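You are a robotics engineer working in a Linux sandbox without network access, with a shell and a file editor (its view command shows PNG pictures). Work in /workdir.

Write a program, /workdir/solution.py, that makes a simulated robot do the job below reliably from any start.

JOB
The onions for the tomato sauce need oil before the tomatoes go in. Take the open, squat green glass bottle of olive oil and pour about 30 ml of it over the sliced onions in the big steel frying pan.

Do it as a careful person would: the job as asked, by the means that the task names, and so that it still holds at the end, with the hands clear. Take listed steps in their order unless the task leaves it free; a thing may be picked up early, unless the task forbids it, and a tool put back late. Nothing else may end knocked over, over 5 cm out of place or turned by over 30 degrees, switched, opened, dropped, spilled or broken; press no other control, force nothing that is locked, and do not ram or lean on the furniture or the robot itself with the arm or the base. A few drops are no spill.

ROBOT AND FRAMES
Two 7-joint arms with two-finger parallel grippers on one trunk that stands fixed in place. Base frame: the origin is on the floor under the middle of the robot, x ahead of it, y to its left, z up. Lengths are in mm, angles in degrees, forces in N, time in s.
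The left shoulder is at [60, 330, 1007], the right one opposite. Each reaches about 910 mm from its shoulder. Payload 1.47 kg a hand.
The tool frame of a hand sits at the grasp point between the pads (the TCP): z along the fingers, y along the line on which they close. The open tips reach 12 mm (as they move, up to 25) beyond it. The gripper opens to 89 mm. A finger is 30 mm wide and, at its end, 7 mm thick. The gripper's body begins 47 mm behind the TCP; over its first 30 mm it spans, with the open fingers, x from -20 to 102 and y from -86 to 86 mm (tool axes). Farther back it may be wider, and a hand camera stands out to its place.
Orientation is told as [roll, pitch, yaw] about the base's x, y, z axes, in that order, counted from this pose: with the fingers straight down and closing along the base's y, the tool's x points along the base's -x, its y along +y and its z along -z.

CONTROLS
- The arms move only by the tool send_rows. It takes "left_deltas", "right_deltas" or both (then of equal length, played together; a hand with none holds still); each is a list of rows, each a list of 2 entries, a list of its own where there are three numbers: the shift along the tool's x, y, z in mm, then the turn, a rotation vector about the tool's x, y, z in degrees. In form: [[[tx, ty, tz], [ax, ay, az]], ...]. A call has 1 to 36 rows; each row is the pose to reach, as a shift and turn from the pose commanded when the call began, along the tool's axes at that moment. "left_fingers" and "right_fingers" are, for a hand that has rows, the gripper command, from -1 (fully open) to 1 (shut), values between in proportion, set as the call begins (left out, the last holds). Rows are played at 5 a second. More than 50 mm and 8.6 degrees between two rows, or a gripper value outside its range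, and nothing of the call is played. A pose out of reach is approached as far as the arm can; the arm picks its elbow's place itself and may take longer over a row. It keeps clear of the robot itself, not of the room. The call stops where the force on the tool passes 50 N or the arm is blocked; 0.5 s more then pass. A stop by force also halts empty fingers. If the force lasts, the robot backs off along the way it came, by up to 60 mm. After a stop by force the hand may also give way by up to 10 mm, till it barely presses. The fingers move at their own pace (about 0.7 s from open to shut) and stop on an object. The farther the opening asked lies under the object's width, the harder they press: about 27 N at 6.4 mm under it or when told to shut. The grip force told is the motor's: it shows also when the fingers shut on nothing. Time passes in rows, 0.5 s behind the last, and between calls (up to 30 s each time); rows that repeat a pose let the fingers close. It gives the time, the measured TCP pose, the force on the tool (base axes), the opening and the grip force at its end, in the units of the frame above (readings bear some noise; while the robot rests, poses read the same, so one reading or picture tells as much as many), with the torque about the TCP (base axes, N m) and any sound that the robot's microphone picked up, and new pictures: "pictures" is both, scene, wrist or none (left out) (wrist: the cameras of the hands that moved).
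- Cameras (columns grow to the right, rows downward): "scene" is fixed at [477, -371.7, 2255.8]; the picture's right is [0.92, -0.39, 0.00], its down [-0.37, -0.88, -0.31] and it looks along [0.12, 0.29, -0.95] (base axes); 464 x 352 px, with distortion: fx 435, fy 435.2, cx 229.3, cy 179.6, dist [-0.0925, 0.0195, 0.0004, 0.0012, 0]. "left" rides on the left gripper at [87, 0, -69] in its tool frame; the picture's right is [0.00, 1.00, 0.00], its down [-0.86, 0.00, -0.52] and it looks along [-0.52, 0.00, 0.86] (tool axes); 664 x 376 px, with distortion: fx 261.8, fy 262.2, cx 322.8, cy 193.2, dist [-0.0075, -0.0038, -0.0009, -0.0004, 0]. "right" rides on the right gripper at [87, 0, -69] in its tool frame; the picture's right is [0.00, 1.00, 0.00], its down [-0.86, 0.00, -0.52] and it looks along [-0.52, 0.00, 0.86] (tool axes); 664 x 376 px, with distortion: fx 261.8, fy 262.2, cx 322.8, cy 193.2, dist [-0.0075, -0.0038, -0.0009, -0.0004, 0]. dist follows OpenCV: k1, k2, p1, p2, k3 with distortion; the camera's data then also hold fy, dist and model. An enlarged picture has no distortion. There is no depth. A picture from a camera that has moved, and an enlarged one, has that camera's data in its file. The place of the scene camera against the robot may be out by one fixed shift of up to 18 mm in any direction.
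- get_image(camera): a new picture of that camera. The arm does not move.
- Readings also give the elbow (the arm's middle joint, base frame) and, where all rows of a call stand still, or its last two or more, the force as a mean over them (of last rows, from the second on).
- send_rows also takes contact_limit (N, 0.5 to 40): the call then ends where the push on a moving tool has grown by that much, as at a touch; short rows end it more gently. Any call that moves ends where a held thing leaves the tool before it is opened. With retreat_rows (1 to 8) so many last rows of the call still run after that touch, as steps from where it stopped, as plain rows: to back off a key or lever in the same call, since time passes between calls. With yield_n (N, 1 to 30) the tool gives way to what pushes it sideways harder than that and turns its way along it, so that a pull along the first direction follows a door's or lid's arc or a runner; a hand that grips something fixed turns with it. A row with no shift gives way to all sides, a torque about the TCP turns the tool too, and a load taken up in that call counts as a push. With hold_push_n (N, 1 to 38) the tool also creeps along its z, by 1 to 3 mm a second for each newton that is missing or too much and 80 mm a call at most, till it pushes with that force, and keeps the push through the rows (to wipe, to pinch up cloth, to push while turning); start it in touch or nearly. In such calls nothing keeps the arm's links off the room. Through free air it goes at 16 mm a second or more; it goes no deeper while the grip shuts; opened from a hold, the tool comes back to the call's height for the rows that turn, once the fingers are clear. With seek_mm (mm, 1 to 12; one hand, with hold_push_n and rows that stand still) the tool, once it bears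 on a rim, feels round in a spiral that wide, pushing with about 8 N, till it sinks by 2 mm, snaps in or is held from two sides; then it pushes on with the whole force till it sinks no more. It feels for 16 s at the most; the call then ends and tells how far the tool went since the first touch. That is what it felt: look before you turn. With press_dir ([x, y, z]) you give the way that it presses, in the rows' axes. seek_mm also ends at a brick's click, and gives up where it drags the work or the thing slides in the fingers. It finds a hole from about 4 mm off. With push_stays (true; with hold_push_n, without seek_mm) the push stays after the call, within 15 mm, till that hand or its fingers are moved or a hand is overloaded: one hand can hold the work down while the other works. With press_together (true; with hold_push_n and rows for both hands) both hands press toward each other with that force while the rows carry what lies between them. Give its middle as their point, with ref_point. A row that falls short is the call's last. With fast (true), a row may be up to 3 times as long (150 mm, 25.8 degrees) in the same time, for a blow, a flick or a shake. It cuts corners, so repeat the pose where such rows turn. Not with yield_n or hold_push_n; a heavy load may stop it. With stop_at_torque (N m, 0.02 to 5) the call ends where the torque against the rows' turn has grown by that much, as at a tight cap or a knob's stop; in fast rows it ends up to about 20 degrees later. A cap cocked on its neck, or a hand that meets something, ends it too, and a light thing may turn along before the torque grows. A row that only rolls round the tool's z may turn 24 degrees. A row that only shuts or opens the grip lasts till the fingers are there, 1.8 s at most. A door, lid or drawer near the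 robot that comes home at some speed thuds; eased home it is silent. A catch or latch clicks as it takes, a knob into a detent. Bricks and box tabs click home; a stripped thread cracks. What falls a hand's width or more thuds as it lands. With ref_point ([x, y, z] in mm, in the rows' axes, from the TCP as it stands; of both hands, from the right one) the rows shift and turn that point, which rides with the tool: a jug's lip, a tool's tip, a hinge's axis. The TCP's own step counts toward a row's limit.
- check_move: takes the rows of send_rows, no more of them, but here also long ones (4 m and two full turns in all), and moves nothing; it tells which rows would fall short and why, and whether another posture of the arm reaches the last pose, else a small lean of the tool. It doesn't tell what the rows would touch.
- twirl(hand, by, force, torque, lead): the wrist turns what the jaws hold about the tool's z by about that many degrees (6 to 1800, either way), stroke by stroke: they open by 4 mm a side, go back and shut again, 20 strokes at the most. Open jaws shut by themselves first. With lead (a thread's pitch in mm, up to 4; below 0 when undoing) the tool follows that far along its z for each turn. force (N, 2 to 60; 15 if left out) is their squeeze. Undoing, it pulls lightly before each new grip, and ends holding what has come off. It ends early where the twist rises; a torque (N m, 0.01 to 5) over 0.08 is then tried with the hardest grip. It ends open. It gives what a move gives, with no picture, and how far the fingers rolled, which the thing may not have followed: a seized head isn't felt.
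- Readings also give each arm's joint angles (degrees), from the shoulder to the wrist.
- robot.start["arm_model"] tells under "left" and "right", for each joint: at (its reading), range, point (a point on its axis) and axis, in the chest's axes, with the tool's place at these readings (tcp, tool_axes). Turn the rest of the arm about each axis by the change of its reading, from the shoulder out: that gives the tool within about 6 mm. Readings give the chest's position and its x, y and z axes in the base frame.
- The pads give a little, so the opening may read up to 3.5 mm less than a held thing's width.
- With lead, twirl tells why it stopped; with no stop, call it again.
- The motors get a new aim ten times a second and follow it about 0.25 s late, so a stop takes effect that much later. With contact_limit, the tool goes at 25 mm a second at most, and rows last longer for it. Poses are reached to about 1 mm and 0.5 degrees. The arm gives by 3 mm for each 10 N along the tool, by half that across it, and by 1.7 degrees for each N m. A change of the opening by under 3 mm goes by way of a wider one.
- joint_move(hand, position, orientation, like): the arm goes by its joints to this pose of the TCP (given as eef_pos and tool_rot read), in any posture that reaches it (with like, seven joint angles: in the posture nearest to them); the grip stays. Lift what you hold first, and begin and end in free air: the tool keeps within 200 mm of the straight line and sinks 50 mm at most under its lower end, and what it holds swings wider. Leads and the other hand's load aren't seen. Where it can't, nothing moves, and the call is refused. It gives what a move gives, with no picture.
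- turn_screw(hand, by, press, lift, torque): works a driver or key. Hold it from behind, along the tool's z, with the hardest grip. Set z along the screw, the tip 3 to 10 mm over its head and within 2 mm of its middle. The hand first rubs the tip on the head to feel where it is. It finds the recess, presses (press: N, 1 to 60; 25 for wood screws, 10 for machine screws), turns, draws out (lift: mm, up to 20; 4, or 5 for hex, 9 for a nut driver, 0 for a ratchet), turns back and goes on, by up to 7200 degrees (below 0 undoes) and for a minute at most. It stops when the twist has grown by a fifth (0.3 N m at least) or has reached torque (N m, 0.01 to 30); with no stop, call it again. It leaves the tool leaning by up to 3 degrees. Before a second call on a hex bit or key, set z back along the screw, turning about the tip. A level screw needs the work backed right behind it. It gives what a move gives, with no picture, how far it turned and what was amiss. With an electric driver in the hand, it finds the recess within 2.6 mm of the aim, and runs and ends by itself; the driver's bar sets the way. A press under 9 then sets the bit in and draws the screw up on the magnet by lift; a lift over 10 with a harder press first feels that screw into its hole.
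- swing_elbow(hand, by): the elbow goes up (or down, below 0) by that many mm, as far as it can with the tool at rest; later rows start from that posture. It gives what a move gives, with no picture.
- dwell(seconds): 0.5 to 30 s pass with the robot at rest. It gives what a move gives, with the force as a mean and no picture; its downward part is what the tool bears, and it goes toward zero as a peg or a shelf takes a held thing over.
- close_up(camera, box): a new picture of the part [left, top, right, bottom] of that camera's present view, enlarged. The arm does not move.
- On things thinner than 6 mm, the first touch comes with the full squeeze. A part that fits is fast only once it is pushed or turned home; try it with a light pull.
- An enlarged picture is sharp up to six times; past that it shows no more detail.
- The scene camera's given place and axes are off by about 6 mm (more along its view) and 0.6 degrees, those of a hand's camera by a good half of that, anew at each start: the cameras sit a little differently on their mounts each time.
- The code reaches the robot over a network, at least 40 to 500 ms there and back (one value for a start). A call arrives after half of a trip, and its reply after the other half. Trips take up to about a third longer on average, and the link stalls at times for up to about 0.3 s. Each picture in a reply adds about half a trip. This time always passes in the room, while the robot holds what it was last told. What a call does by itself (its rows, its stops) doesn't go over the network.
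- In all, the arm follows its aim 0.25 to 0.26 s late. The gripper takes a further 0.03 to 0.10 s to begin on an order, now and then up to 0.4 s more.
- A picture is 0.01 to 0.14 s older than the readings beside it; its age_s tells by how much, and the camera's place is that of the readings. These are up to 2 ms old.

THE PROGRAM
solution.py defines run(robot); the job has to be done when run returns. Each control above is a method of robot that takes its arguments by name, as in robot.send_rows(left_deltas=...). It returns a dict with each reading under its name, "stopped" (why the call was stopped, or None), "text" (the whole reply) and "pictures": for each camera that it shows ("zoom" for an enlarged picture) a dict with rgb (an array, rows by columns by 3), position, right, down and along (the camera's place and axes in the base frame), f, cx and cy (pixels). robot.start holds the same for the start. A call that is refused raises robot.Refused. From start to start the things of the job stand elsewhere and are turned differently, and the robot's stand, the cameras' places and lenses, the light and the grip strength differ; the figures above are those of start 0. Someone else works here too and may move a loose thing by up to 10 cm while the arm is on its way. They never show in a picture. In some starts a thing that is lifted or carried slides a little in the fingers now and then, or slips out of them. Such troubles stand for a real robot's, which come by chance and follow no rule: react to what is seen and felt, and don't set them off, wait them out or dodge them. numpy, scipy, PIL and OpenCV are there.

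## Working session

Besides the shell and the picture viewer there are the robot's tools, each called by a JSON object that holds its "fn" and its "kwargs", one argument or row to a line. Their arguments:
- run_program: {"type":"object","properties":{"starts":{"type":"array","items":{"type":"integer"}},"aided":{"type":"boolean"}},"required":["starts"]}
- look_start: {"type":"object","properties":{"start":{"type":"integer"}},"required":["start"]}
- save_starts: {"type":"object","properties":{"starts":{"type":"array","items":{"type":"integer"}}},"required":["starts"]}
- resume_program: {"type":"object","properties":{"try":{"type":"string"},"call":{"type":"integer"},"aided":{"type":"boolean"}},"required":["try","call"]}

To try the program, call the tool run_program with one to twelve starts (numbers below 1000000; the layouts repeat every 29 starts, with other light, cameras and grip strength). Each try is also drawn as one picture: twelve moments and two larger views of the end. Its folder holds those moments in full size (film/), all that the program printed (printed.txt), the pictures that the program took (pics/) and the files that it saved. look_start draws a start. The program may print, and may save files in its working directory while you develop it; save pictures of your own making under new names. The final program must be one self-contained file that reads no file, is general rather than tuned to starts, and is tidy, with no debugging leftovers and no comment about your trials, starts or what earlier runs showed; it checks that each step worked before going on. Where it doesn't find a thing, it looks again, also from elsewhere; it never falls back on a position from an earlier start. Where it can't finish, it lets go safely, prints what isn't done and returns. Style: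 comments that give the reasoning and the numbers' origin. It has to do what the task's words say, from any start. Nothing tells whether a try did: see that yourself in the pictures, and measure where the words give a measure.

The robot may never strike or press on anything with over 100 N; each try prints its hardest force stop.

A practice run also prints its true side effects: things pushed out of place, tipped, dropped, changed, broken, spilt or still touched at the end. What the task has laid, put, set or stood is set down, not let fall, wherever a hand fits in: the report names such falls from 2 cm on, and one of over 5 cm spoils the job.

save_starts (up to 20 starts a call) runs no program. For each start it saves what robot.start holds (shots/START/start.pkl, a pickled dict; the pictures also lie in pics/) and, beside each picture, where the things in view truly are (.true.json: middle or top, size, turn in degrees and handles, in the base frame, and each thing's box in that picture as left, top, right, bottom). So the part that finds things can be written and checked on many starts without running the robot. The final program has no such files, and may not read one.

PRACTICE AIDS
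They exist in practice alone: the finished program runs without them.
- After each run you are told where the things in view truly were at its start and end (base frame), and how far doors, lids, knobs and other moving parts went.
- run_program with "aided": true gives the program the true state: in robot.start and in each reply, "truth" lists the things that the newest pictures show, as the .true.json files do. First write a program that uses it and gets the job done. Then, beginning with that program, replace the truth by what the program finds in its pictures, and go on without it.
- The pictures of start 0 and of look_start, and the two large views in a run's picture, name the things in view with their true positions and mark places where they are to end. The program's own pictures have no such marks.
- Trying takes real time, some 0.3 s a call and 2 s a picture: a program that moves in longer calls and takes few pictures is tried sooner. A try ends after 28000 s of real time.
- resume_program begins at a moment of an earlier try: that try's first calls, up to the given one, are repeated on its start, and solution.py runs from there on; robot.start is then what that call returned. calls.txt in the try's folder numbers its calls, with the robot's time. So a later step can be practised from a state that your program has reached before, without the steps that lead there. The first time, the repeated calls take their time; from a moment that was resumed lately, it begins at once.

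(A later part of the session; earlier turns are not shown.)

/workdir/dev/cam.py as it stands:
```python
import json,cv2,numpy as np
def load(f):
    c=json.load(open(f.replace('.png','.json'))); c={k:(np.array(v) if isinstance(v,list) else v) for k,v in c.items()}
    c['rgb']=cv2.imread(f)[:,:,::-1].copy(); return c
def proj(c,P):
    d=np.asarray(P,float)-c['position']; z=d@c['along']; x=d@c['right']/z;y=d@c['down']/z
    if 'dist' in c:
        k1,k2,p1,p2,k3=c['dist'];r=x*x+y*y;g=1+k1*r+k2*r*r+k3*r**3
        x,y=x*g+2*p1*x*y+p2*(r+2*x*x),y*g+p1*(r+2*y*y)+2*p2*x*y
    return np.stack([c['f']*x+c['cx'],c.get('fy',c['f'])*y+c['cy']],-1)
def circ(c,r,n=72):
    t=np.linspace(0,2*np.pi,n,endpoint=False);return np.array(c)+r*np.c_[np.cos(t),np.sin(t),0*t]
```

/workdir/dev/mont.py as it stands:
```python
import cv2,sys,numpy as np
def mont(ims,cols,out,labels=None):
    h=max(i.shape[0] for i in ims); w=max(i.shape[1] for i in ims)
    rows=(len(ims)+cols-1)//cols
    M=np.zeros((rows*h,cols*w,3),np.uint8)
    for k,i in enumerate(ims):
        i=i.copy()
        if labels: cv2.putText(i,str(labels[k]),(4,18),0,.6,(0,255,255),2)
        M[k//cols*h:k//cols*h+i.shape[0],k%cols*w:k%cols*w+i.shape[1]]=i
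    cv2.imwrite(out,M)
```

{"fn": "run_program", "kwargs": {
  "starts": [0,3,4,5,14,22,23,25,28,31],
  "aided": true
}}

```text
start 0: the program ran to its end; ended at 10 s after 4 calls; force stops 0; side effects: none; picture: runs/010_start0/film.png
truly, at the start (base frame, mm): olive oil bottle middle [668.0, -318.0, 1065.0], turned 175.0 degrees; frying pan middle [710.0, 211.0, 1033.0], turned 32.0 degrees; onion slice middle [474.0, 135.0, 1002.0], turned -130.0 degrees; onion slice middle [479.0, 176.0, 997.0], turned -158.0 degrees; onion slice middle [491.0, 85.0, 997.0], turned -128.0 degrees; onion slice middle [504.0, 80.0, 999.0], turned 179.0 degrees; onion slice middle [496.0, 145.0, 993.0], turned 61.0 degrees; tuna can middle [564.0, -557.0, 1103.0], turned 152.0 degrees; peeled tomato middle [451.0, -122.0, 1052.0]; onion slice middle [517.0, 75.0, 993.0], turned 134.0 degrees; parmesan chunk middle [467.0, -445.0, 1013.0], turned 166.0 degrees; onion slice middle [553.0, 71.0, 997.0], turned -85.0 degrees; onion slice middle [544.0, 198.0, 993.0], turned 137.0 degrees; onion slice middle [550.0, 49.0, 993.0], turned 128.0 degrees; peeled tomato middle [504.0, -114.0, 1039.0]; onion slice middle [558.0, 129.0, 993.0], turned 11.0 degrees
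truly, at the end (base frame, mm): olive oil bottle middle [668.0, -318.0, 1065.0], turned 175.0 degrees; frying pan middle [710.0, 211.0, 1033.0], turned 32.0 degrees; peeled tomato middle [563.0, -250.0, 1047.0]; serving spoon middle [531.0, -292.0, 1064.0], turned 91.0 degrees; peeled tomato middle [588.0, -204.0, 1040.0]; peeled tomato middle [552.0, -222.0, 1018.0]; peeled tomato middle [502.0, -262.0, 1027.0]; peeled tomato middle [570.0, -175.0, 1018.0]; peeled tomato middle [523.0, -174.0, 1030.0]; glass bowl middle [503.0, -197.0, 1029.0], turned 90.0 degrees; peeled tomato middle [470.0, -216.0, 1040.0]; butcher block board middle [548.0, -252.0, 960.0], turned 90.0 degrees; tuna can middle [564.0, -557.0, 1103.0], turned 152.0 degrees; peeled tomato middle [546.0, -129.0, 1033.0]; parmesan chunk middle [467.0, -445.0, 1013.0], turned 166.0 degrees; peeled tomato middle [504.0, -114.0, 1039.0]
[[668.0, -318.0, 1065.0], [668.0, -318.0, 1065.0], [668.0, -318.0, 1065.0]]

start 3: the program ran to its end; ended at 10 s after 4 calls; force stops 0; side effects: none; picture: runs/010_start3/film.png
truly, at the start (base frame, mm): olive oil bottle middle [668.0, -318.0, 1065.0], turned 175.0 degrees; frying pan middle [710.0, 212.0, 1033.0], turned 32.0 degrees; peeled tomato middle [451.0, -122.0, 1051.0]; onion slice middle [474.0, 135.0, 1002.0], turned -130.0 degrees; onion slice middle [491.0, 86.0, 997.0], turned -128.0 degrees; onion slice middle [504.0, 81.0, 999.0], turned 179.0 degrees; onion slice middle [479.0, 176.0, 997.0], turned -158.0 degrees; onion slice middle [496.0, 145.0, 993.0], turned 61.0 degrees; onion slice middle [517.0, 76.0, 993.0], turned 134.0 degrees; peeled tomato middle [504.0, -113.0, 1038.0]; peeled tomato middle [450.0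, -145.0, 1024.0]; onion slice middle [550.0, 49.0, 993.0], turned 128.0 degrees; onion slice middle [553.0, 71.0, 997.0], turned -85.0 degrees; peeled tomato middle [426.0, -193.0, 1027.0]; onion slice middle [558.0, 129.0, 993.0], turned 11.0 degrees; onion slice middle [544.0, 199.0, 993.0], turned 137.0 degrees
truly, at the end (base frame, mm): olive oil bottle middle [668.0, -318.0, 1065.0], turned 175.0 degrees; frying pan middle [710.0, 212.0, 1033.0], turned 32.0 degrees; peeled tomato middle [563.0, -251.0, 1047.0]; serving spoon middle [529.0, -292.0, 1064.0], turned 90.0 degrees; peeled tomato middle [588.0, -204.0, 1039.0]; peeled tomato middle [551.0, -222.0, 1018.0]; peeled tomato middle [501.0, -262.0, 1027.0]; peeled tomato middle [570.0, -175.0, 1019.0]; peeled tomato middle [524.0, -173.0, 1030.0]; glass bowl middle [503.0, -196.0, 1029.0], turned 89.0 degrees; peeled tomato middle [470.0, -215.0, 1040.0]; butcher block board middle [548.0, -252.0, 960.0], turned 90.0 degrees; tuna can middle [564.0, -556.0, 1103.0], turned 152.0 degrees; peeled tomato middle [546.0, -129.0, 1033.0]; parmesan chunk middle [467.0, -445.0, 1013.0], turned 166.0 degrees; peeled tomato middle [504.0, -113.0, 1038.0]
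[[668.0, -318.0, 1065.0], [668.0, -318.0, 1065.0], [668.0, -318.0, 1065.0]]

start 4: the program ran to its end; ended at 11 s after 4 calls; force stops 0; side effects: none; picture: runs/010_start4/film.png
truly, at the start (base frame, mm): olive oil bottle middle [718.0, -268.0, 1065.0], turned 175.0 degrees; frying pan middle [760.0, 261.0, 1033.0], turned 32.0 degrees; peeled tomato middle [499.0, -75.0, 1051.0]; peeled tomato middle [497.0, -97.0, 1024.0]; onion slice middle [524.0, 185.0, 1002.0], turned -130.0 degrees; tuna can middle [614.0, -507.0, 1103.0], turned 152.0 degrees; onion slice middle [554.0, 130.0, 999.0], turned 179.0 degrees; peeled tomato middle [551.0, -66.0, 1038.0]; parmesan chunk middle [517.0, -396.0, 1013.0], turned 166.0 degrees; onion slice middle [529.0, 226.0, 997.0], turned -158.0 degrees; peeled tomato middle [473.0, -146.0, 1025.0]; onion slice middle [567.0, 125.0, 993.0], turned 134.0 degrees; onion slice middle [546.0, 195.0, 993.0], turned 61.0 degrees; peeled tomato middle [518.0, -168.0, 1039.0]; onion slice middle [600.0, 99.0, 993.0], turned 128.0 degrees; onion slice middle [603.0, 121.0, 997.0], turned -85.0 degrees
truly, at the end (base frame, mm): olive oil bottle middle [718.0, -268.0, 1065.0], turned 175.0 degrees; frying pan middle [760.0, 261.0, 1033.0], turned 32.0 degrees; peeled tomato middle [611.0, -202.0, 1047.0]; serving spoon middle [580.0, -244.0, 1064.0], turned 91.0 degrees; peeled tomato middle [635.0, -156.0, 1039.0]; peeled tomato middle [599.0, -174.0, 1017.0]; peeled tomato middle [551.0, -214.0, 1026.0]; peeled tomato middle [569.0, -126.0, 1029.0]; glass bowl middle [550.0, -149.0, 1029.0], turned 90.0 degrees; peeled tomato middle [518.0, -168.0, 1039.0]; butcher block board middle [598.0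, -202.0, 960.0], turned 90.0 degrees; tuna can middle [614.0, -507.0, 1103.0], turned 152.0 degrees; peeled tomato middle [593.0, -82.0, 1032.0]; parmesan chunk middle [517.0, -396.0, 1013.0], turned 166.0 degrees; peeled tomato middle [551.0, -66.0, 1038.0]; peeled tomato middle [473.0, -146.0, 1025.0]
[[718.0, -268.0, 1065.0], [718.0, -268.0, 1065.0], [718.0, -268.0, 1065.0]]

start 5: the program ran to its end; ended at 12 s after 4 calls; force stops 0; side effects: none; picture: runs/010_start5/film.png
truly, at the start (base frame, mm): olive oil bottle middle [668.0, -268.0, 1065.0], turned 175.0 degrees; frying pan middle [710.0, 261.0, 1033.0], turned 32.0 degrees; onion slice middle [474.0, 185.0, 1002.0], turned -130.0 degrees; onion slice middle [491.0, 136.0, 997.0], turned -128.0 degrees; onion slice middle [504.0, 131.0, 999.0], turned 179.0 degrees; onion slice middle [479.0, 226.0, 997.0], turned -158.0 degrees; onion slice middle [496.0, 195.0, 993.0], turned 61.0 degrees; onion slice middle [517.0, 126.0, 993.0], turned 134.0 degrees; peeled tomato middle [449.0, -74.0, 1051.0]; onion slice middle [553.0, 121.0, 997.0], turned -85.0 degrees; onion slice middle [550.0, 99.0, 993.0], turned 128.0 degrees; onion slice middle [558.0, 179.0, 993.0], turned 11.0 degrees; onion slice middle [544.0, 249.0, 993.0], turned 137.0 degrees; peeled tomato middle [501.0, -66.0, 1038.0]; onion slice middle [583.0, 169.0, 996.0], turned -41.0 degrees; onion slice middle [545.0, 292.0, 993.0], turned -42.0 degrees
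truly, at the end (base frame, mm): olive oil bottle middle [668.0, -268.0, 1065.0], turned 175.0 degrees; frying pan middle [710.0, 261.0, 1033.0], turned 32.0 degrees; peeled tomato middle [561.0, -202.0, 1047.0]; serving spoon middle [530.0, -244.0, 1064.0], turned 91.0 degrees; peeled tomato middle [585.0, -156.0, 1039.0]; peeled tomato middle [549.0, -174.0, 1017.0]; peeled tomato middle [501.0, -214.0, 1026.0]; peeled tomato middle [520.0, -126.0, 1029.0]; glass bowl middle [500.0, -149.0, 1029.0], turned 90.0 degrees; peeled tomato middle [468.0, -167.0, 1039.0]; butcher block board middle [548.0, -202.0, 960.0], turned 90.0 degrees; tuna can middle [564.0, -506.0, 1103.0], turned 152.0 degrees; peeled tomato middle [543.0, -82.0, 1032.0]; parmesan chunk middle [467.0, -395.0, 1013.0], turned 166.0 degrees; peeled tomato middle [501.0, -66.0, 1038.0]; peeled tomato middle [424.0, -146.0, 1025.0]
[[668.0, -268.0, 1065.0], [668.0, -268.0, 1065.0], [668.0, -268.0, 1065.0]]

start 14: the program ran to its end; ended at 11 s after 4 calls; force stops 0; side effects: none; picture: runs/010_start14/film.png
truly, at the start (base frame, mm): olive oil bottle middle [668.0, -268.0, 1065.0], turned 175.0 degrees; frying pan middle [710.0, 261.0, 1033.0], turned 32.0 degrees; onion slice middle [474.0, 185.0, 1002.0], turned -130.0 degrees; onion slice middle [491.0, 136.0, 997.0], turned -128.0 degrees; onion slice middle [504.0, 131.0, 999.0], turned 179.0 degrees; onion slice middle [479.0, 226.0, 997.0], turned -158.0 degrees; onion slice middle [496.0, 195.0, 993.0], turned 61.0 degrees; onion slice middle [517.0, 126.0, 993.0], turned 134.0 degrees; peeled tomato middle [449.0, -74.0, 1051.0]; onion slice middle [553.0, 121.0, 997.0], turned -85.0 degrees; onion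 slice middle [550.0, 99.0, 993.0], turned 128.0 degrees; onion slice middle [558.0, 179.0, 993.0], turned 11.0 degrees; onion slice middle [544.0, 249.0, 993.0], turned 137.0 degrees; peeled tomato middle [501.0, -66.0, 1038.0]; onion slice middle [583.0, 169.0, 996.0], turned -41.0 degrees; peeled tomato middle [447.0, -97.0, 1024.0]
truly, at the end (base frame, mm): olive oil bottle middle [668.0, -268.0, 1065.0], turned 175.0 degrees; frying pan middle [710.0, 261.0, 1033.0], turned 32.0 degrees; peeled tomato middle [561.0, -202.0, 1047.0]; serving spoon middle [530.0, -244.0, 1064.0], turned 91.0 degrees; peeled tomato middle [585.0, -156.0, 1039.0]; peeled tomato middle [549.0, -174.0, 1017.0]; peeled tomato middle [501.0, -214.0, 1026.0]; peeled tomato middle [520.0, -126.0, 1029.0]; glass bowl middle [500.0, -149.0, 1029.0], turned 90.0 degrees; peeled tomato middle [468.0, -167.0, 1039.0]; butcher block board middle [548.0, -202.0, 960.0], turned 90.0 degrees; tuna can middle [564.0, -506.0, 1103.0], turned 152.0 degrees; peeled tomato middle [543.0, -82.0, 1032.0]; parmesan chunk middle [467.0, -395.0, 1013.0], turned 166.0 degrees; peeled tomato middle [501.0, -66.0, 1038.0]; peeled tomato middle [424.0, -146.0, 1025.0]
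[[668.0, -268.0, 1065.0], [668.0, -268.0, 1065.0], [668.0, -268.0, 1065.0]]

start 22: the program ran to its end; ended at 9 s after 4 calls; force stops 0; side effects: none; picture: runs/010_start22/film.png
truly, at the start (base frame, mm): olive oil bottle middle [668.0, -268.0, 1065.0], turned 175.0 degrees; frying pan middle [710.0, 261.0, 1033.0], turned 32.0 degrees; peeled tomato middle [449.0, -74.0, 1051.0]; onion slice middle [491.0, 136.0, 997.0], turned -128.0 degrees; onion slice middle [474.0, 185.0, 1002.0], turned -130.0 degrees; onion slice middle [504.0, 131.0, 999.0], turned 179.0 degrees; peeled tomato middle [447.0, -97.0, 1024.0]; onion slice middle [479.0, 226.0, 997.0], turned -158.0 degrees; peeled tomato middle [501.0, -66.0, 1038.0]; onion slice middle [517.0, 126.0, 993.0], turned 134.0 degrees; onion slice middle [496.0, 195.0, 993.0], turned 61.0 degrees; tuna can middle [564.0, -506.0, 1103.0], turned 152.0 degrees; peeled tomato middle [424.0, -146.0, 1025.0]; onion slice middle [550.0, 99.0, 993.0], turned 128.0 degrees; onion slice middle [553.0, 121.0, 997.0], turned -85.0 degrees; peeled tomato middle [543.0, -82.0, 1032.0]
truly, at the end (base frame, mm): olive oil bottle middle [668.0, -268.0, 1065.0], turned 175.0 degrees; frying pan middle [710.0, 261.0, 1033.0], turned 32.0 degrees; peeled tomato middle [561.0, -202.0, 1047.0]; serving spoon middle [530.0, -244.0, 1064.0], turned 91.0 degrees; peeled tomato middle [585.0, -156.0, 1039.0]; peeled tomato middle [549.0, -174.0, 1017.0]; peeled tomato middle [501.0, -214.0, 1026.0]; peeled tomato middle [520.0, -126.0, 1029.0]; glass bowl middle [500.0, -149.0, 1029.0], turned 90.0 degrees; peeled tomato middle [468.0, -167.0, 1039.0]; butcher block board middle [548.0, -202.0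, 960.0], turned 90.0 degrees; tuna can middle [564.0, -506.0, 1103.0], turned 152.0 degrees; peeled tomato middle [543.0, -82.0, 1032.0]; parmesan chunk middle [467.0, -395.0, 1013.0], turned 166.0 degrees; peeled tomato middle [501.0, -66.0, 1038.0]; peeled tomato middle [424.0, -146.0, 1025.0]
[[668.0, -268.0, 1065.0], [668.0, -268.0, 1065.0], [668.0, -268.0, 1065.0]]

start 23: the program ran to its end; ended at 10 s after 4 calls; force stops 0; side effects: none; picture: runs/010_start23/film.png
truly, at the start (base frame, mm): olive oil bottle middle [668.0, -268.0, 1065.0], turned 175.0 degrees; frying pan middle [710.0, 261.0, 1033.0], turned 32.0 degrees; onion slice middle [474.0, 185.0, 1002.0], turned -130.0 degrees; onion slice middle [479.0, 226.0, 997.0], turned -158.0 degrees; onion slice middle [491.0, 135.0, 997.0], turned -128.0 degrees; onion slice middle [504.0, 130.0, 999.0], turned 179.0 degrees; onion slice middle [496.0, 195.0, 993.0], turned 61.0 degrees; onion slice middle [517.0, 125.0, 993.0], turned 134.0 degrees; peeled tomato middle [449.0, -75.0, 1051.0]; onion slice middle [553.0, 121.0, 997.0], turned -85.0 degrees; onion slice middle [550.0, 99.0, 993.0], turned 128.0 degrees; onion slice middle [544.0, 248.0, 993.0], turned 137.0 degrees; onion slice middle [558.0, 179.0, 993.0], turned 11.0 degrees; onion slice middle [583.0, 169.0, 996.0], turned -41.0 degrees; onion slice middle [545.0, 292.0, 993.0], turned -42.0 degrees; peeled tomato middle [501.0, -66.0, 1038.0]
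truly, at the end (base frame, mm): olive oil bottle middle [668.0, -268.0, 1065.0], turned 175.0 degrees; frying pan middle [710.0, 261.0, 1033.0], turned 32.0 degrees; peeled tomato middle [561.0, -202.0, 1047.0]; serving spoon middle [530.0, -244.0, 1064.0], turned 91.0 degrees; peeled tomato middle [585.0, -156.0, 1039.0]; peeled tomato middle [549.0, -174.0, 1017.0]; peeled tomato middle [501.0, -214.0, 1026.0]; peeled tomato middle [519.0, -126.0, 1029.0]; glass bowl middle [500.0, -149.0, 1029.0], turned 90.0 degrees; peeled tomato middle [468.0, -168.0, 1039.0]; butcher block board middle [548.0, -202.0, 960.0], turned 90.0 degrees; tuna can middle [564.0, -507.0, 1103.0], turned 152.0 degrees; peeled tomato middle [543.0, -82.0, 1032.0]; parmesan chunk middle [467.0, -396.0, 1013.0], turned 166.0 degrees; peeled tomato middle [501.0, -66.0, 1038.0]; peeled tomato middle [423.0, -146.0, 1025.0]
[[668.0, -268.0, 1065.0], [668.0, -268.0, 1065.0], [668.0, -268.0, 1065.0]]

start 25: the program ran to its end; ended at 10 s after 4 calls; force stops 0; side effects: none; picture: runs/010_start25/film.png
truly, at the start (base frame, mm): olive oil bottle middle [668.0, -268.0, 1065.0], turned 175.0 degrees; frying pan middle [710.0, 261.0, 1033.0], turned 32.0 degrees; onion slice middle [474.0, 185.0, 1002.0], turned -130.0 degrees; tuna can middle [564.0, -507.0, 1103.0], turned 152.0 degrees; onion slice middle [491.0, 135.0, 997.0], turned -128.0 degrees; peeled tomato middle [449.0, -75.0, 1051.0]; onion slice middle [504.0, 130.0, 999.0], turned 179.0 degrees; onion slice middle [479.0, 226.0, 997.0], turned -158.0 degrees; onion slice middle [496.0, 195.0, 993.0], turned 61.0 degrees; onion slice middle [517.0, 125.0, 993.0], turned 134.0 degrees; parmesan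 chunk middle [467.0, -396.0, 1013.0], turned 166.0 degrees; peeled tomato middle [501.0, -66.0, 1038.0]; peeled tomato middle [447.0, -97.0, 1024.0]; onion slice middle [553.0, 121.0, 997.0], turned -85.0 degrees; onion slice middle [550.0, 99.0, 993.0], turned 128.0 degrees; onion slice middle [558.0, 179.0, 993.0], turned 11.0 degrees
truly, at the end (base frame, mm): olive oil bottle middle [668.0, -268.0, 1065.0], turned 175.0 degrees; frying pan middle [710.0, 261.0, 1033.0], turned 32.0 degrees; peeled tomato middle [561.0, -202.0, 1047.0]; serving spoon middle [530.0, -244.0, 1064.0], turned 91.0 degrees; peeled tomato middle [585.0, -156.0, 1039.0]; peeled tomato middle [549.0, -174.0, 1017.0]; peeled tomato middle [501.0, -214.0, 1026.0]; peeled tomato middle [567.0, -127.0, 1018.0]; peeled tomato middle [519.0, -126.0, 1029.0]; glass bowl middle [500.0, -149.0, 1029.0], turned 90.0 degrees; peeled tomato middle [468.0, -168.0, 1039.0]; butcher block board middle [548.0, -202.0, 960.0], turned 90.0 degrees; tuna can middle [564.0, -507.0, 1103.0], turned 152.0 degrees; peeled tomato middle [543.0, -82.0, 1032.0]; peeled tomato middle [452.0, -195.0, 1011.0]; parmesan chunk middle [467.0, -396.0, 1013.0], turned 166.0 degrees
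[[668.0, -268.0, 1065.0], [668.0, -268.0, 1065.0], [668.0, -268.0, 1065.0]]

start 28: the program ran to its end; ended at 10 s after 4 calls; force stops 0; side effects: none; picture: runs/010_start28/film.png
truly, at the start (base frame, mm): olive oil bottle middle [668.0, -268.0, 1065.0], turned 175.0 degrees; frying pan middle [710.0, 261.0, 1033.0], turned 32.0 degrees; peeled tomato middle [449.0, -74.0, 1051.0]; onion slice middle [491.0, 136.0, 997.0], turned -128.0 degrees; onion slice middle [504.0, 131.0, 999.0], turned 179.0 degrees; onion slice middle [474.0, 185.0, 1002.0], turned -130.0 degrees; peeled tomato middle [447.0, -97.0, 1024.0]; peeled tomato middle [501.0, -66.0, 1038.0]; tuna can middle [564.0, -506.0, 1103.0], turned 152.0 degrees; onion slice middle [517.0, 126.0, 993.0], turned 134.0 degrees; onion slice middle [479.0, 226.0, 997.0], turned -158.0 degrees; onion slice middle [496.0, 195.0, 993.0], turned 61.0 degrees; peeled tomato middle [424.0, -146.0, 1025.0]; onion slice middle [550.0, 99.0, 993.0], turned 128.0 degrees; parmesan chunk middle [467.0, -395.0, 1013.0], turned 166.0 degrees; onion slice middle [553.0, 121.0, 997.0], turned -85.0 degrees
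truly, at the end (base frame, mm): olive oil bottle middle [668.0, -268.0, 1065.0], turned 175.0 degrees; frying pan middle [710.0, 261.0, 1033.0], turned 32.0 degrees; peeled tomato middle [561.0, -202.0, 1047.0]; serving spoon middle [530.0, -244.0, 1064.0], turned 91.0 degrees; peeled tomato middle [585.0, -156.0, 1039.0]; peeled tomato middle [549.0, -174.0, 1017.0]; peeled tomato middle [501.0, -214.0, 1026.0]; peeled tomato middle [567.0, -127.0, 1018.0]; peeled tomato middle [520.0, -126.0, 1029.0]; glass bowl middle [500.0, -149.0, 1029.0], turned 90.0 degrees; peeled tomato middle [468.0, -167.0, 1039.0]; butcher block board middle [548.0, -202.0, 960.0], turned 90.0 degrees; tuna can middle [564.0, -506.0, 1103.0], turned 152.0 degrees; peeled tomato middle [543.0, -82.0, 1032.0]; peeled tomato middle [453.0, -195.0, 1011.0]; parmesan chunk middle [467.0, -395.0, 1013.0], turned 166.0 degrees
[[668.0, -268.0, 1065.0], [668.0, -268.0, 1065.0], [668.0, -268.0, 1065.0]]

start 31: the program ran to its end; ended at 10 s after 4 calls; force stops 0; side effects: none; picture: runs/010_start31/film.png
truly, at the start (base frame, mm): olive oil bottle middle [668.0, -268.0, 1065.0], turned 175.0 degrees; frying pan middle [710.0, 261.0, 1033.0], turned 32.0 degrees; peeled tomato middle [449.0, -75.0, 1051.0]; onion slice middle [491.0, 135.0, 997.0], turned -128.0 degrees; onion slice middle [474.0, 185.0, 1002.0], turned -130.0 degrees; onion slice middle [504.0, 130.0, 999.0], turned 179.0 degrees; peeled tomato middle [447.0, -97.0, 1024.0]; onion slice middle [479.0, 226.0, 997.0], turned -158.0 degrees; peeled tomato middle [501.0, -66.0, 1038.0]; tuna can middle [564.0, -507.0, 1103.0], turned 152.0 degrees; onion slice middle [517.0, 125.0, 993.0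], turned 134.0 degrees; onion slice middle [496.0, 195.0, 993.0], turned 61.0 degrees; peeled tomato middle [423.0, -146.0, 1025.0]; parmesan chunk middle [467.0, -396.0, 1013.0], turned 166.0 degrees; onion slice middle [550.0, 99.0, 993.0], turned 128.0 degrees; onion slice middle [553.0, 121.0, 997.0], turned -85.0 degrees
truly, at the end (base frame, mm): olive oil bottle middle [668.0, -268.0, 1065.0], turned 175.0 degrees; frying pan middle [710.0, 261.0, 1033.0], turned 32.0 degrees; peeled tomato middle [561.0, -202.0, 1047.0]; serving spoon middle [530.0, -244.0, 1064.0], turned 91.0 degrees; peeled tomato middle [585.0, -156.0, 1039.0]; peeled tomato middle [549.0, -174.0, 1017.0]; peeled tomato middle [501.0, -214.0, 1026.0]; peeled tomato middle [519.0, -126.0, 1029.0]; glass bowl middle [500.0, -149.0, 1029.0], turned 90.0 degrees; peeled tomato middle [468.0, -168.0, 1039.0]; butcher block board middle [548.0, -202.0, 960.0], turned 90.0 degrees; tuna can middle [564.0, -507.0, 1103.0], turned 152.0 degrees; peeled tomato middle [543.0, -82.0, 1032.0]; parmesan chunk middle [467.0, -396.0, 1013.0], turned 166.0 degrees; peeled tomato middle [501.0, -66.0, 1038.0]; peeled tomato middle [423.0, -146.0, 1025.0]
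[[668.0, -268.0, 1065.0], [668.0, -268.0, 1065.0], [668.0, -268.0, 1065.0]]
```

```bash
cd /workdir/dev; find ../runs/010_start0 -name '*.pkl'; cat > data.py <<'E'
import pickle,glob,numpy as np
DATA={}
for f in glob.glob('/workdir/runs/010_start*/**/data.pkl',recursive=True):
    s=int(f.split('start')[1].split('/')[0]);D=pickle.load(open(f,'rb'))
    b=np.array([t for t in D['top']['truth'] if 'oil bottle' in t['name']][0]['centre'])
    D['foot']=b-[0,0,85];D['pan']=b[:2]+[42-93.3,529.3-58.3];DATA[s]=D
DATA=dict(sorted(DATA.items()))
E
python3 - <<'E'
from data import *
from mont import *
ims=[]
for s in (0,4,23):
    for k,c in (('look','right'),('near','right'),('top','right'),('look','left')):
        ims.append(cv2.resize(DATA[s][k]['pictures'][c]['rgb'][:,:,::-1],None,fx=.7,fy=.7,interpolation=cv2.INTER_AREA))
mont(ims,4,'m.png')
for s,D in DATA.items():
    p=D['top']['pictures']['right'];print(s,p['f'],p['cx'],p['cy'],p['dist'],p['age_s'],p['rgb'].shape,p['rgb'].dtype)
E
```

```text
../runs/010_start0/data.pkl
0 261.8 322.8 193.2 [-0.0075 -0.0038 -0.0009 -0.0004  0.    ] 0.047 (376, 664, 3) uint8
3 261.8 322.8 193.2 [-0.0075 -0.0038 -0.0009 -0.0004  0.    ] 0.03 (376, 664, 3) uint8
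4 261.8 322.8 193.2 [-0.0075 -0.0038 -0.0009 -0.0004  0.    ] 0.046 (376, 664, 3) uint8
5 261.8 322.8 193.2 [-0.0075 -0.0038 -0.0009 -0.0004  0.    ] 0.044 (376, 664, 3) uint8
14 261.8 322.8 193.2 [-0.0075 -0.0038 -0.0009 -0.0004  0.    ] 0.025 (376, 664, 3) uint8
22 261.8 322.8 193.2 [-0.0075 -0.0038 -0.0009 -0.0004  0.    ] 0.039 (376, 664, 3) uint8
23 261.8 322.8 193.2 [-0.0075 -0.0038 -0.0009 -0.0004  0.    ] 0.018 (376, 664, 3) uint8
25 261.8 322.8 193.2 [-0.0075 -0.0038 -0.0009 -0.0004  0.    ] 0.04 (376, 664, 3) uint8
28 261.8 322.8 193.2 [-0.0075 -0.0038 -0.0009 -0.0004  0.    ] 0.027 (376, 664, 3) uint8
31 261.8 322.8 193.2 [-0.0075 -0.0038 -0.0009 -0.0004  0.    ] 0.034 (376, 664, 3) uint8
```

View /workdir/dev/m.png

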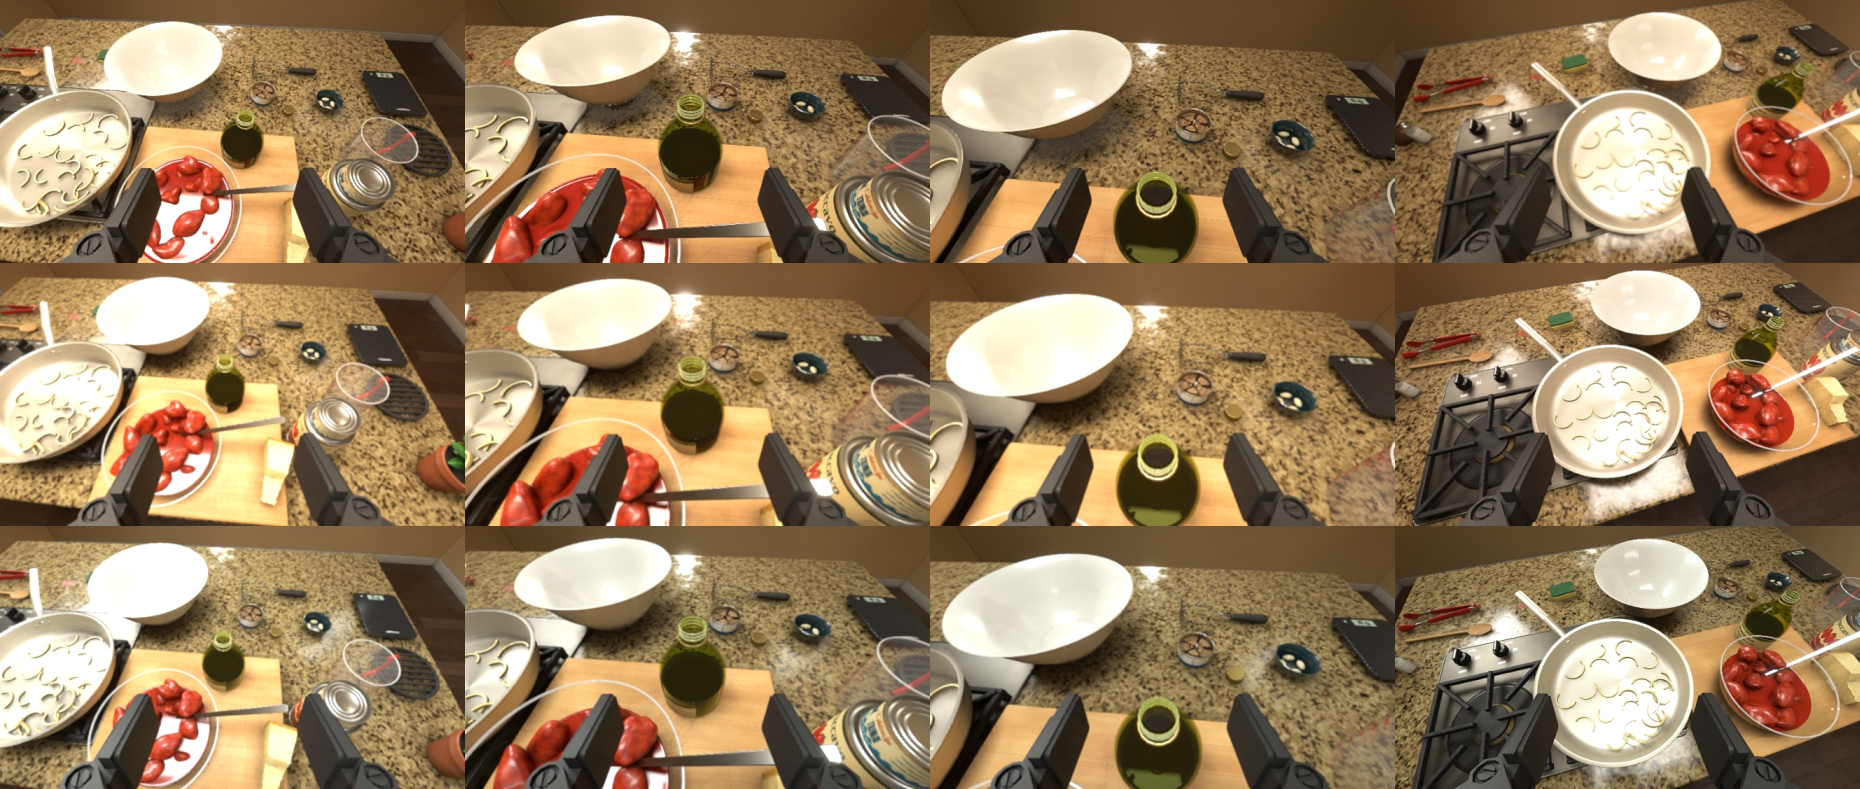

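```bash
cd /workdir/dev; python3 - <<'E'
from data import *
from mont import *
from cam import *
ims=[]
for s in (0,4,23,25):
    for k in ('near','top'):
        p=DATA[s][k]['pictures']['right'];f=DATA[s]['foot']
        L=np.log(cv2.GaussianBlur(p['rgb'].astype('f4'),(0,0),.8)+4)
        g=L[...,1]-L[...,0];y=L[...,1]-L[...,2]
        u,v=proj(p,f+[0,0,110]).astype(int);sl=np.s_[max(v-85,0):v+85,u-75:u+75]
        w=(p['rgb'].min(2)>120)&(p['rgb'].max(2)<250)&(y<.3)
        print(s,k,np.median(g).round(2),np.median(y).round(2),np.median(g[w]).round(2),np.median(y[w]).round(2))
        g-=np.median(g);y-=np.median(y)
        for im in (p['rgb'][:,:,::-1],cv2.applyColorMap(np.clip(g*400+60,0,255).astype('u1'),cv2.COLORMAP_TURBO),cv2.applyColorMap(np.clip(y*120+60,0,255).astype('u1'),cv2.COLORMAP_TURBO)):
            ims.append(cv2.resize(im[sl],None,fx=2,fy=2))
mont(ims,6,'m.png')
E
```

```text
0 near -0.23 0.43 -0.09 0.14
0 top -0.23 0.45 -0.08 0.13
4 near -0.22 0.44 -0.1 0.17
4 top -0.22 0.46 -0.1 0.18
23 near -0.16 0.37 -0.03 0.09
23 top -0.16 0.4 -0.02 0.08
25 near -0.24 0.43 -0.08 0.14
25 top -0.24 0.45 -0.09 0.14
```

View /workdir/dev/m.png

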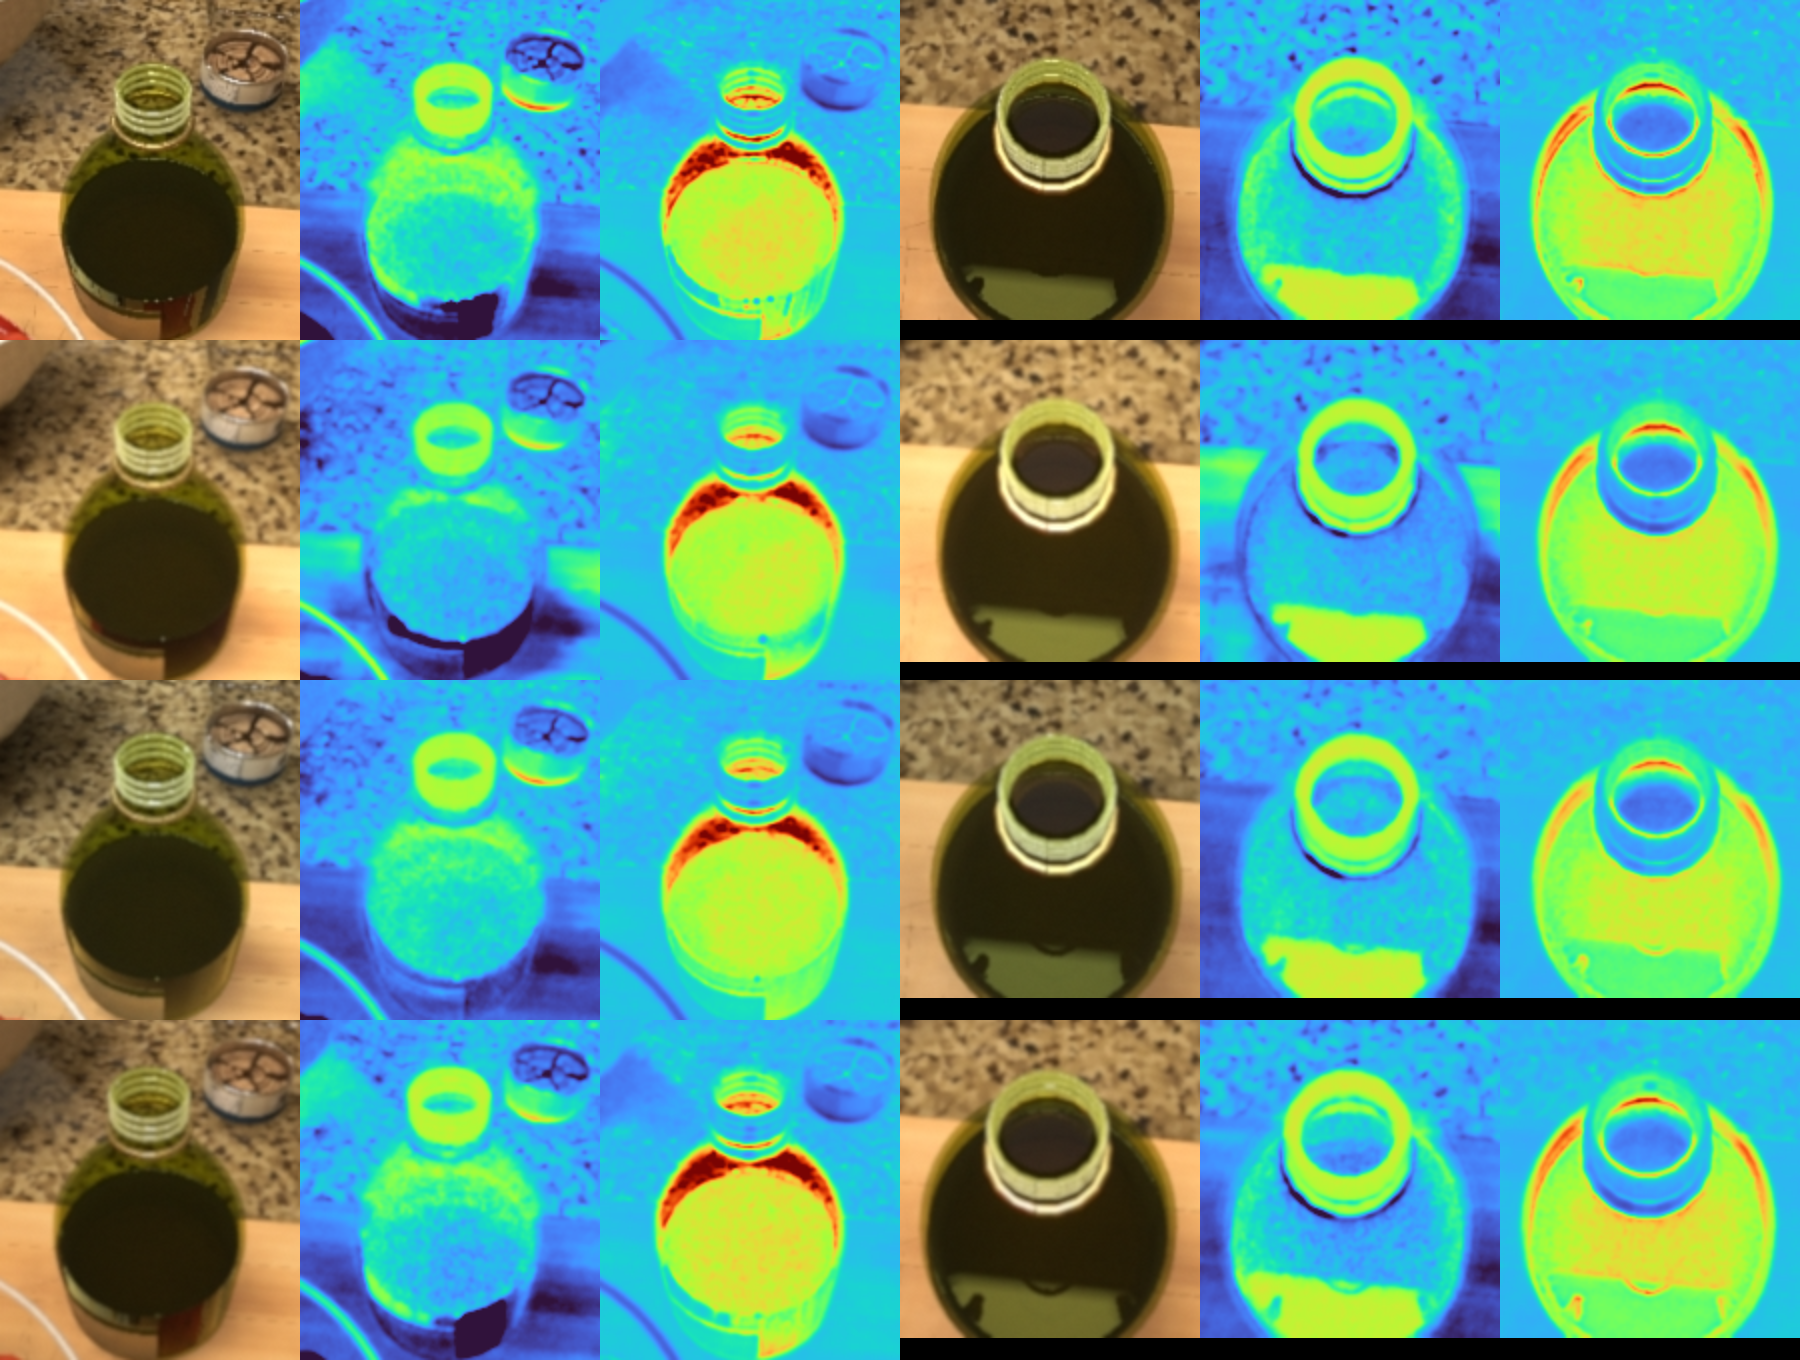

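```bash
cd /workdir/dev; cat > vis.py <<'E'
import cv2
import numpy as np
from scipy.optimize import least_squares, minimize
from scipy.ndimage import map_coordinates
UP=np.array([0,0,1.])
BODY = np.array([[55, 54], [72, 54], [85, 51], [100, 44], [115, 35], [130, 25], [140, 18]],float)
NECK = np.array([[153, 17.5], [159, 17.5], [164, 17.5], [169, 17.5]])
BORE=14.5
PAN_RADIUS=191
def project(pic, points):
    d = np.asarray(points, float) - pic["position"]
    depth = np.maximum(d @ pic["along"], 1.0)
    x, y = d @ pic["right"] / depth, d @ pic["down"] / depth
    return np.stack([pic["f"]*x+pic["cx"], pic["fy"]*y+pic["cy"]], -1)
class View:
    def __init__(self,pic):
        self.K=np.array([[pic['f'],0,pic['cx']],[0,pic.get('fy',pic['f']),pic['cy']],[0,0,1]])
        h,w=pic['rgb'].shape[:2]
        mx,my=cv2.initUndistortRectifyMap(self.K,np.array(pic.get('dist',np.zeros(5)),float),None,self.K,(w,h),cv2.CV_32FC1)
        rgb=cv2.remap(pic['rgb'].astype(np.float32),mx,my,cv2.INTER_LINEAR,borderMode=cv2.BORDER_REPLICATE)
        self.rgb=rgb
        self.origin=np.array(pic['position'],float);self.axes=np.array([pic['right'],pic['down'],pic['along']],float)
        v,u=np.mgrid[:h,:w]
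        self.rays=np.dstack([u,v,np.ones_like(u)])@np.linalg.inv(self.K).T@self.axes
        r,g,b=np.log(cv2.GaussianBlur(rgb,(0,0),.7)+4).transpose(2,0,1)
        self.green=g-r-np.median(g-r);self.yellow=g-b-np.median(g-b);self.light=b-np.median(b)
        self.body=ramp(self.yellow,.2,.5)*ramp(self.green,-.25,-.15)*ramp(self.green,.5,.4)
        self.neck=ramp(self.green,.06,.19)*ramp(self.yellow,-.15,-.05)*ramp(self.light,-1.3,-.8)*ramp(rgb[...,0],252,242)
    def pixels(self,P):
        q=(P-self.origin)@self.axes.T@self.K.T
        return q[...,:2]/np.maximum(q[...,2:],1)
    def sample(self,im,P,out=0.):
        uv=self.pixels(P);return map_coordinates(im,[uv[...,1],uv[...,0]],order=1,cval=out)
def ramp(x,a,b):return np.clip((x-a)/(b-a),0,1)
def gaps(view,rays,foot,profile):
    slope=rays[:,:2]/np.minimum(rays[:,2:],-1e-3)
    at=view.origin[:2]-foot[:2]+slope[None]*(foot[2]+profile[:,0]-view.origin[2])[:,None,None]
    return np.linalg.norm(at,axis=2)-profile[:,1:]
def fit_bottle(views,foot,parts=('body','neck'),stages=(4,1.5)):
    for soft in stages:
        T=[]
        for v in views:
            rays=v.rays.reshape(-1,3)
            for n in parts:
                prof=BODY if n=='body' else NECK
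                st=7 if n=='body' else 1
                to=foot+UP*prof[:,0].mean()-v.origin;dist=np.linalg.norm(to)
                i=np.flatnonzero(rays@to/np.linalg.norm(rays,axis=1)>dist*np.cos(np.arctan((prof[0,1]*1.6+20)/dist)))[::st]
                g=gaps(v,rays[i],foot,prof).min(0)
                i=i[g<4*soft+2]
                if n=='body':
                    # not the neck, and not the label side
                    i=i[gaps(v,rays[i],foot,np.array([[140,24],[155,24],[170,24]])).min(0)>0]
                    i=i[gaps(v,rays[i],foot,np.array([[40,54],[64,54]])).argmin(0)>0]
                T.append((v,n,rays[i],getattr(v,n).ravel()[i]))
        def terms(f):
            o=[]
            for v,n,r,m in T:
                g=gaps(v,r,f,BODY if n=='body' else NECK)
                c=.5-.5*np.tanh(g.min(0)/soft)
                if n=='neck':c=c*(.5+.5*np.tanh((g.max(0)+17.5-BORE)/soft))
                o.append((c,m))
            return o
        foot=least_squares(lambda f:np.concatenate([(c-m)/np.sqrt(len(c)+1) for c,m in terms(f)]),foot,x_scale=5,ftol=1e-5).x
    return foot,[round(float(np.corrcoef(c,m)[0,1]),2) for c,m in terms(foot)]
E
cat > t1.py <<'E'
from vis import *
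from data import *
import time
np.set_printoptions(suppress=True,linewidth=200,precision=1)
for s,D in DATA.items():
    t=time.time()
    V=[View(D[k]['pictures']['right']) for k in ('look','near','top')]
    o=[]
    for vs,parts in (([0],('body','neck')),([1],('body','neck')),([2],('body','neck')),([1,2],('neck',)),([1,2],('body','neck'))):
        f,c=fit_bottle([V[i] for i in vs],D['foot']+[5,3,-5],parts);o.append(f-D['foot'])
    print(s,*o,c,round(time.time()-t,1))
E
python3 t1.py
```

```text
0 [  8.5   0.7 -12.3] [ 6.9  0.5 -6.2] [ 2.3 -0.3 -1.4] [ 3.  -0.3 -3. ] [ 2.7 -0.1 -2.4] [0.99, 0.9, 0.96, 0.87] 0.7
3 [ 10.4   0.4 -16.8] [ 8.3  1.8 -8.6] [ 3.2  1.3 -5. ] [ 2.7  1.2 -3.5] [ 3.2  1.3 -4.3] [0.99, 0.93, 0.87, 0.89] 0.6
4 [ 20.5   0.8 -23.8] [ 11.1  -0.3 -10.5] [ 4.2 -1.6 -5.5] [ 4.2 -1.  -4.9] [ 4.3 -1.3 -4.7] [0.99, 0.91, 0.96, 0.87] 0.5
5 [ 1.5  1.6 -3.1] [0.1 0.9 0.7] [-4.6 -0.1  5.6] [-4.   0.2  3.9] [-4.2  0.2  4.3] [0.98, 0.86, 0.93, 0.88] 0.6
14 [  8.6   5.3 -10.7] [-0.4  4.4  1.3] [-4.8  3.9  4.6] [-4.6  3.9  4.4] [-4.5  4.   4.6] [0.98, 0.88, 0.9, 0.86] 0.6
22 [ 12.5   0.  -10.8] [ 8.9 -0.7 -2.9] [ 4.7 -1.3  0.9] [ 5.2 -1.3 -0.2] [ 4.9 -1.2  0.4] [0.98, 0.9, 0.98, 0.89] 0.8
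23 [10.6 -0.9 -7.4] [ 6.  -0.6 -0.3] [ 1.2 -1.2  2.8] [ 0.5 -1.   4.2] [ 1.2 -1.2  3.6] [0.99, 0.92, 0.96, 0.9] 0.8
25 [12.2  2.1 -3.9] [3.1 1.1 5.9] [-0.5  1.1  7.3] [-1.3  0.8  9.3] [-0.6  0.9  8.7] [0.98, 0.92, 0.97, 0.89] 0.9
28 [ 5.8 -0.5 -6.7] [-2.2 -1.7  2.5] [-6.4 -2.4  6.1] [-6.6 -2.2  6.3] [-6.2 -2.2  5.9] [0.98, 0.91, 0.9, 0.9] 1.0
31 [10.  -0.9 -3.9] [ 6.6 -1.1  2.2] [ 2.2 -0.8  4.7] [ 1.8 -1.2  6.1] [ 2.4 -1.1  5.5] [0.99, 0.9, 0.87, 0.87] 0.9
```

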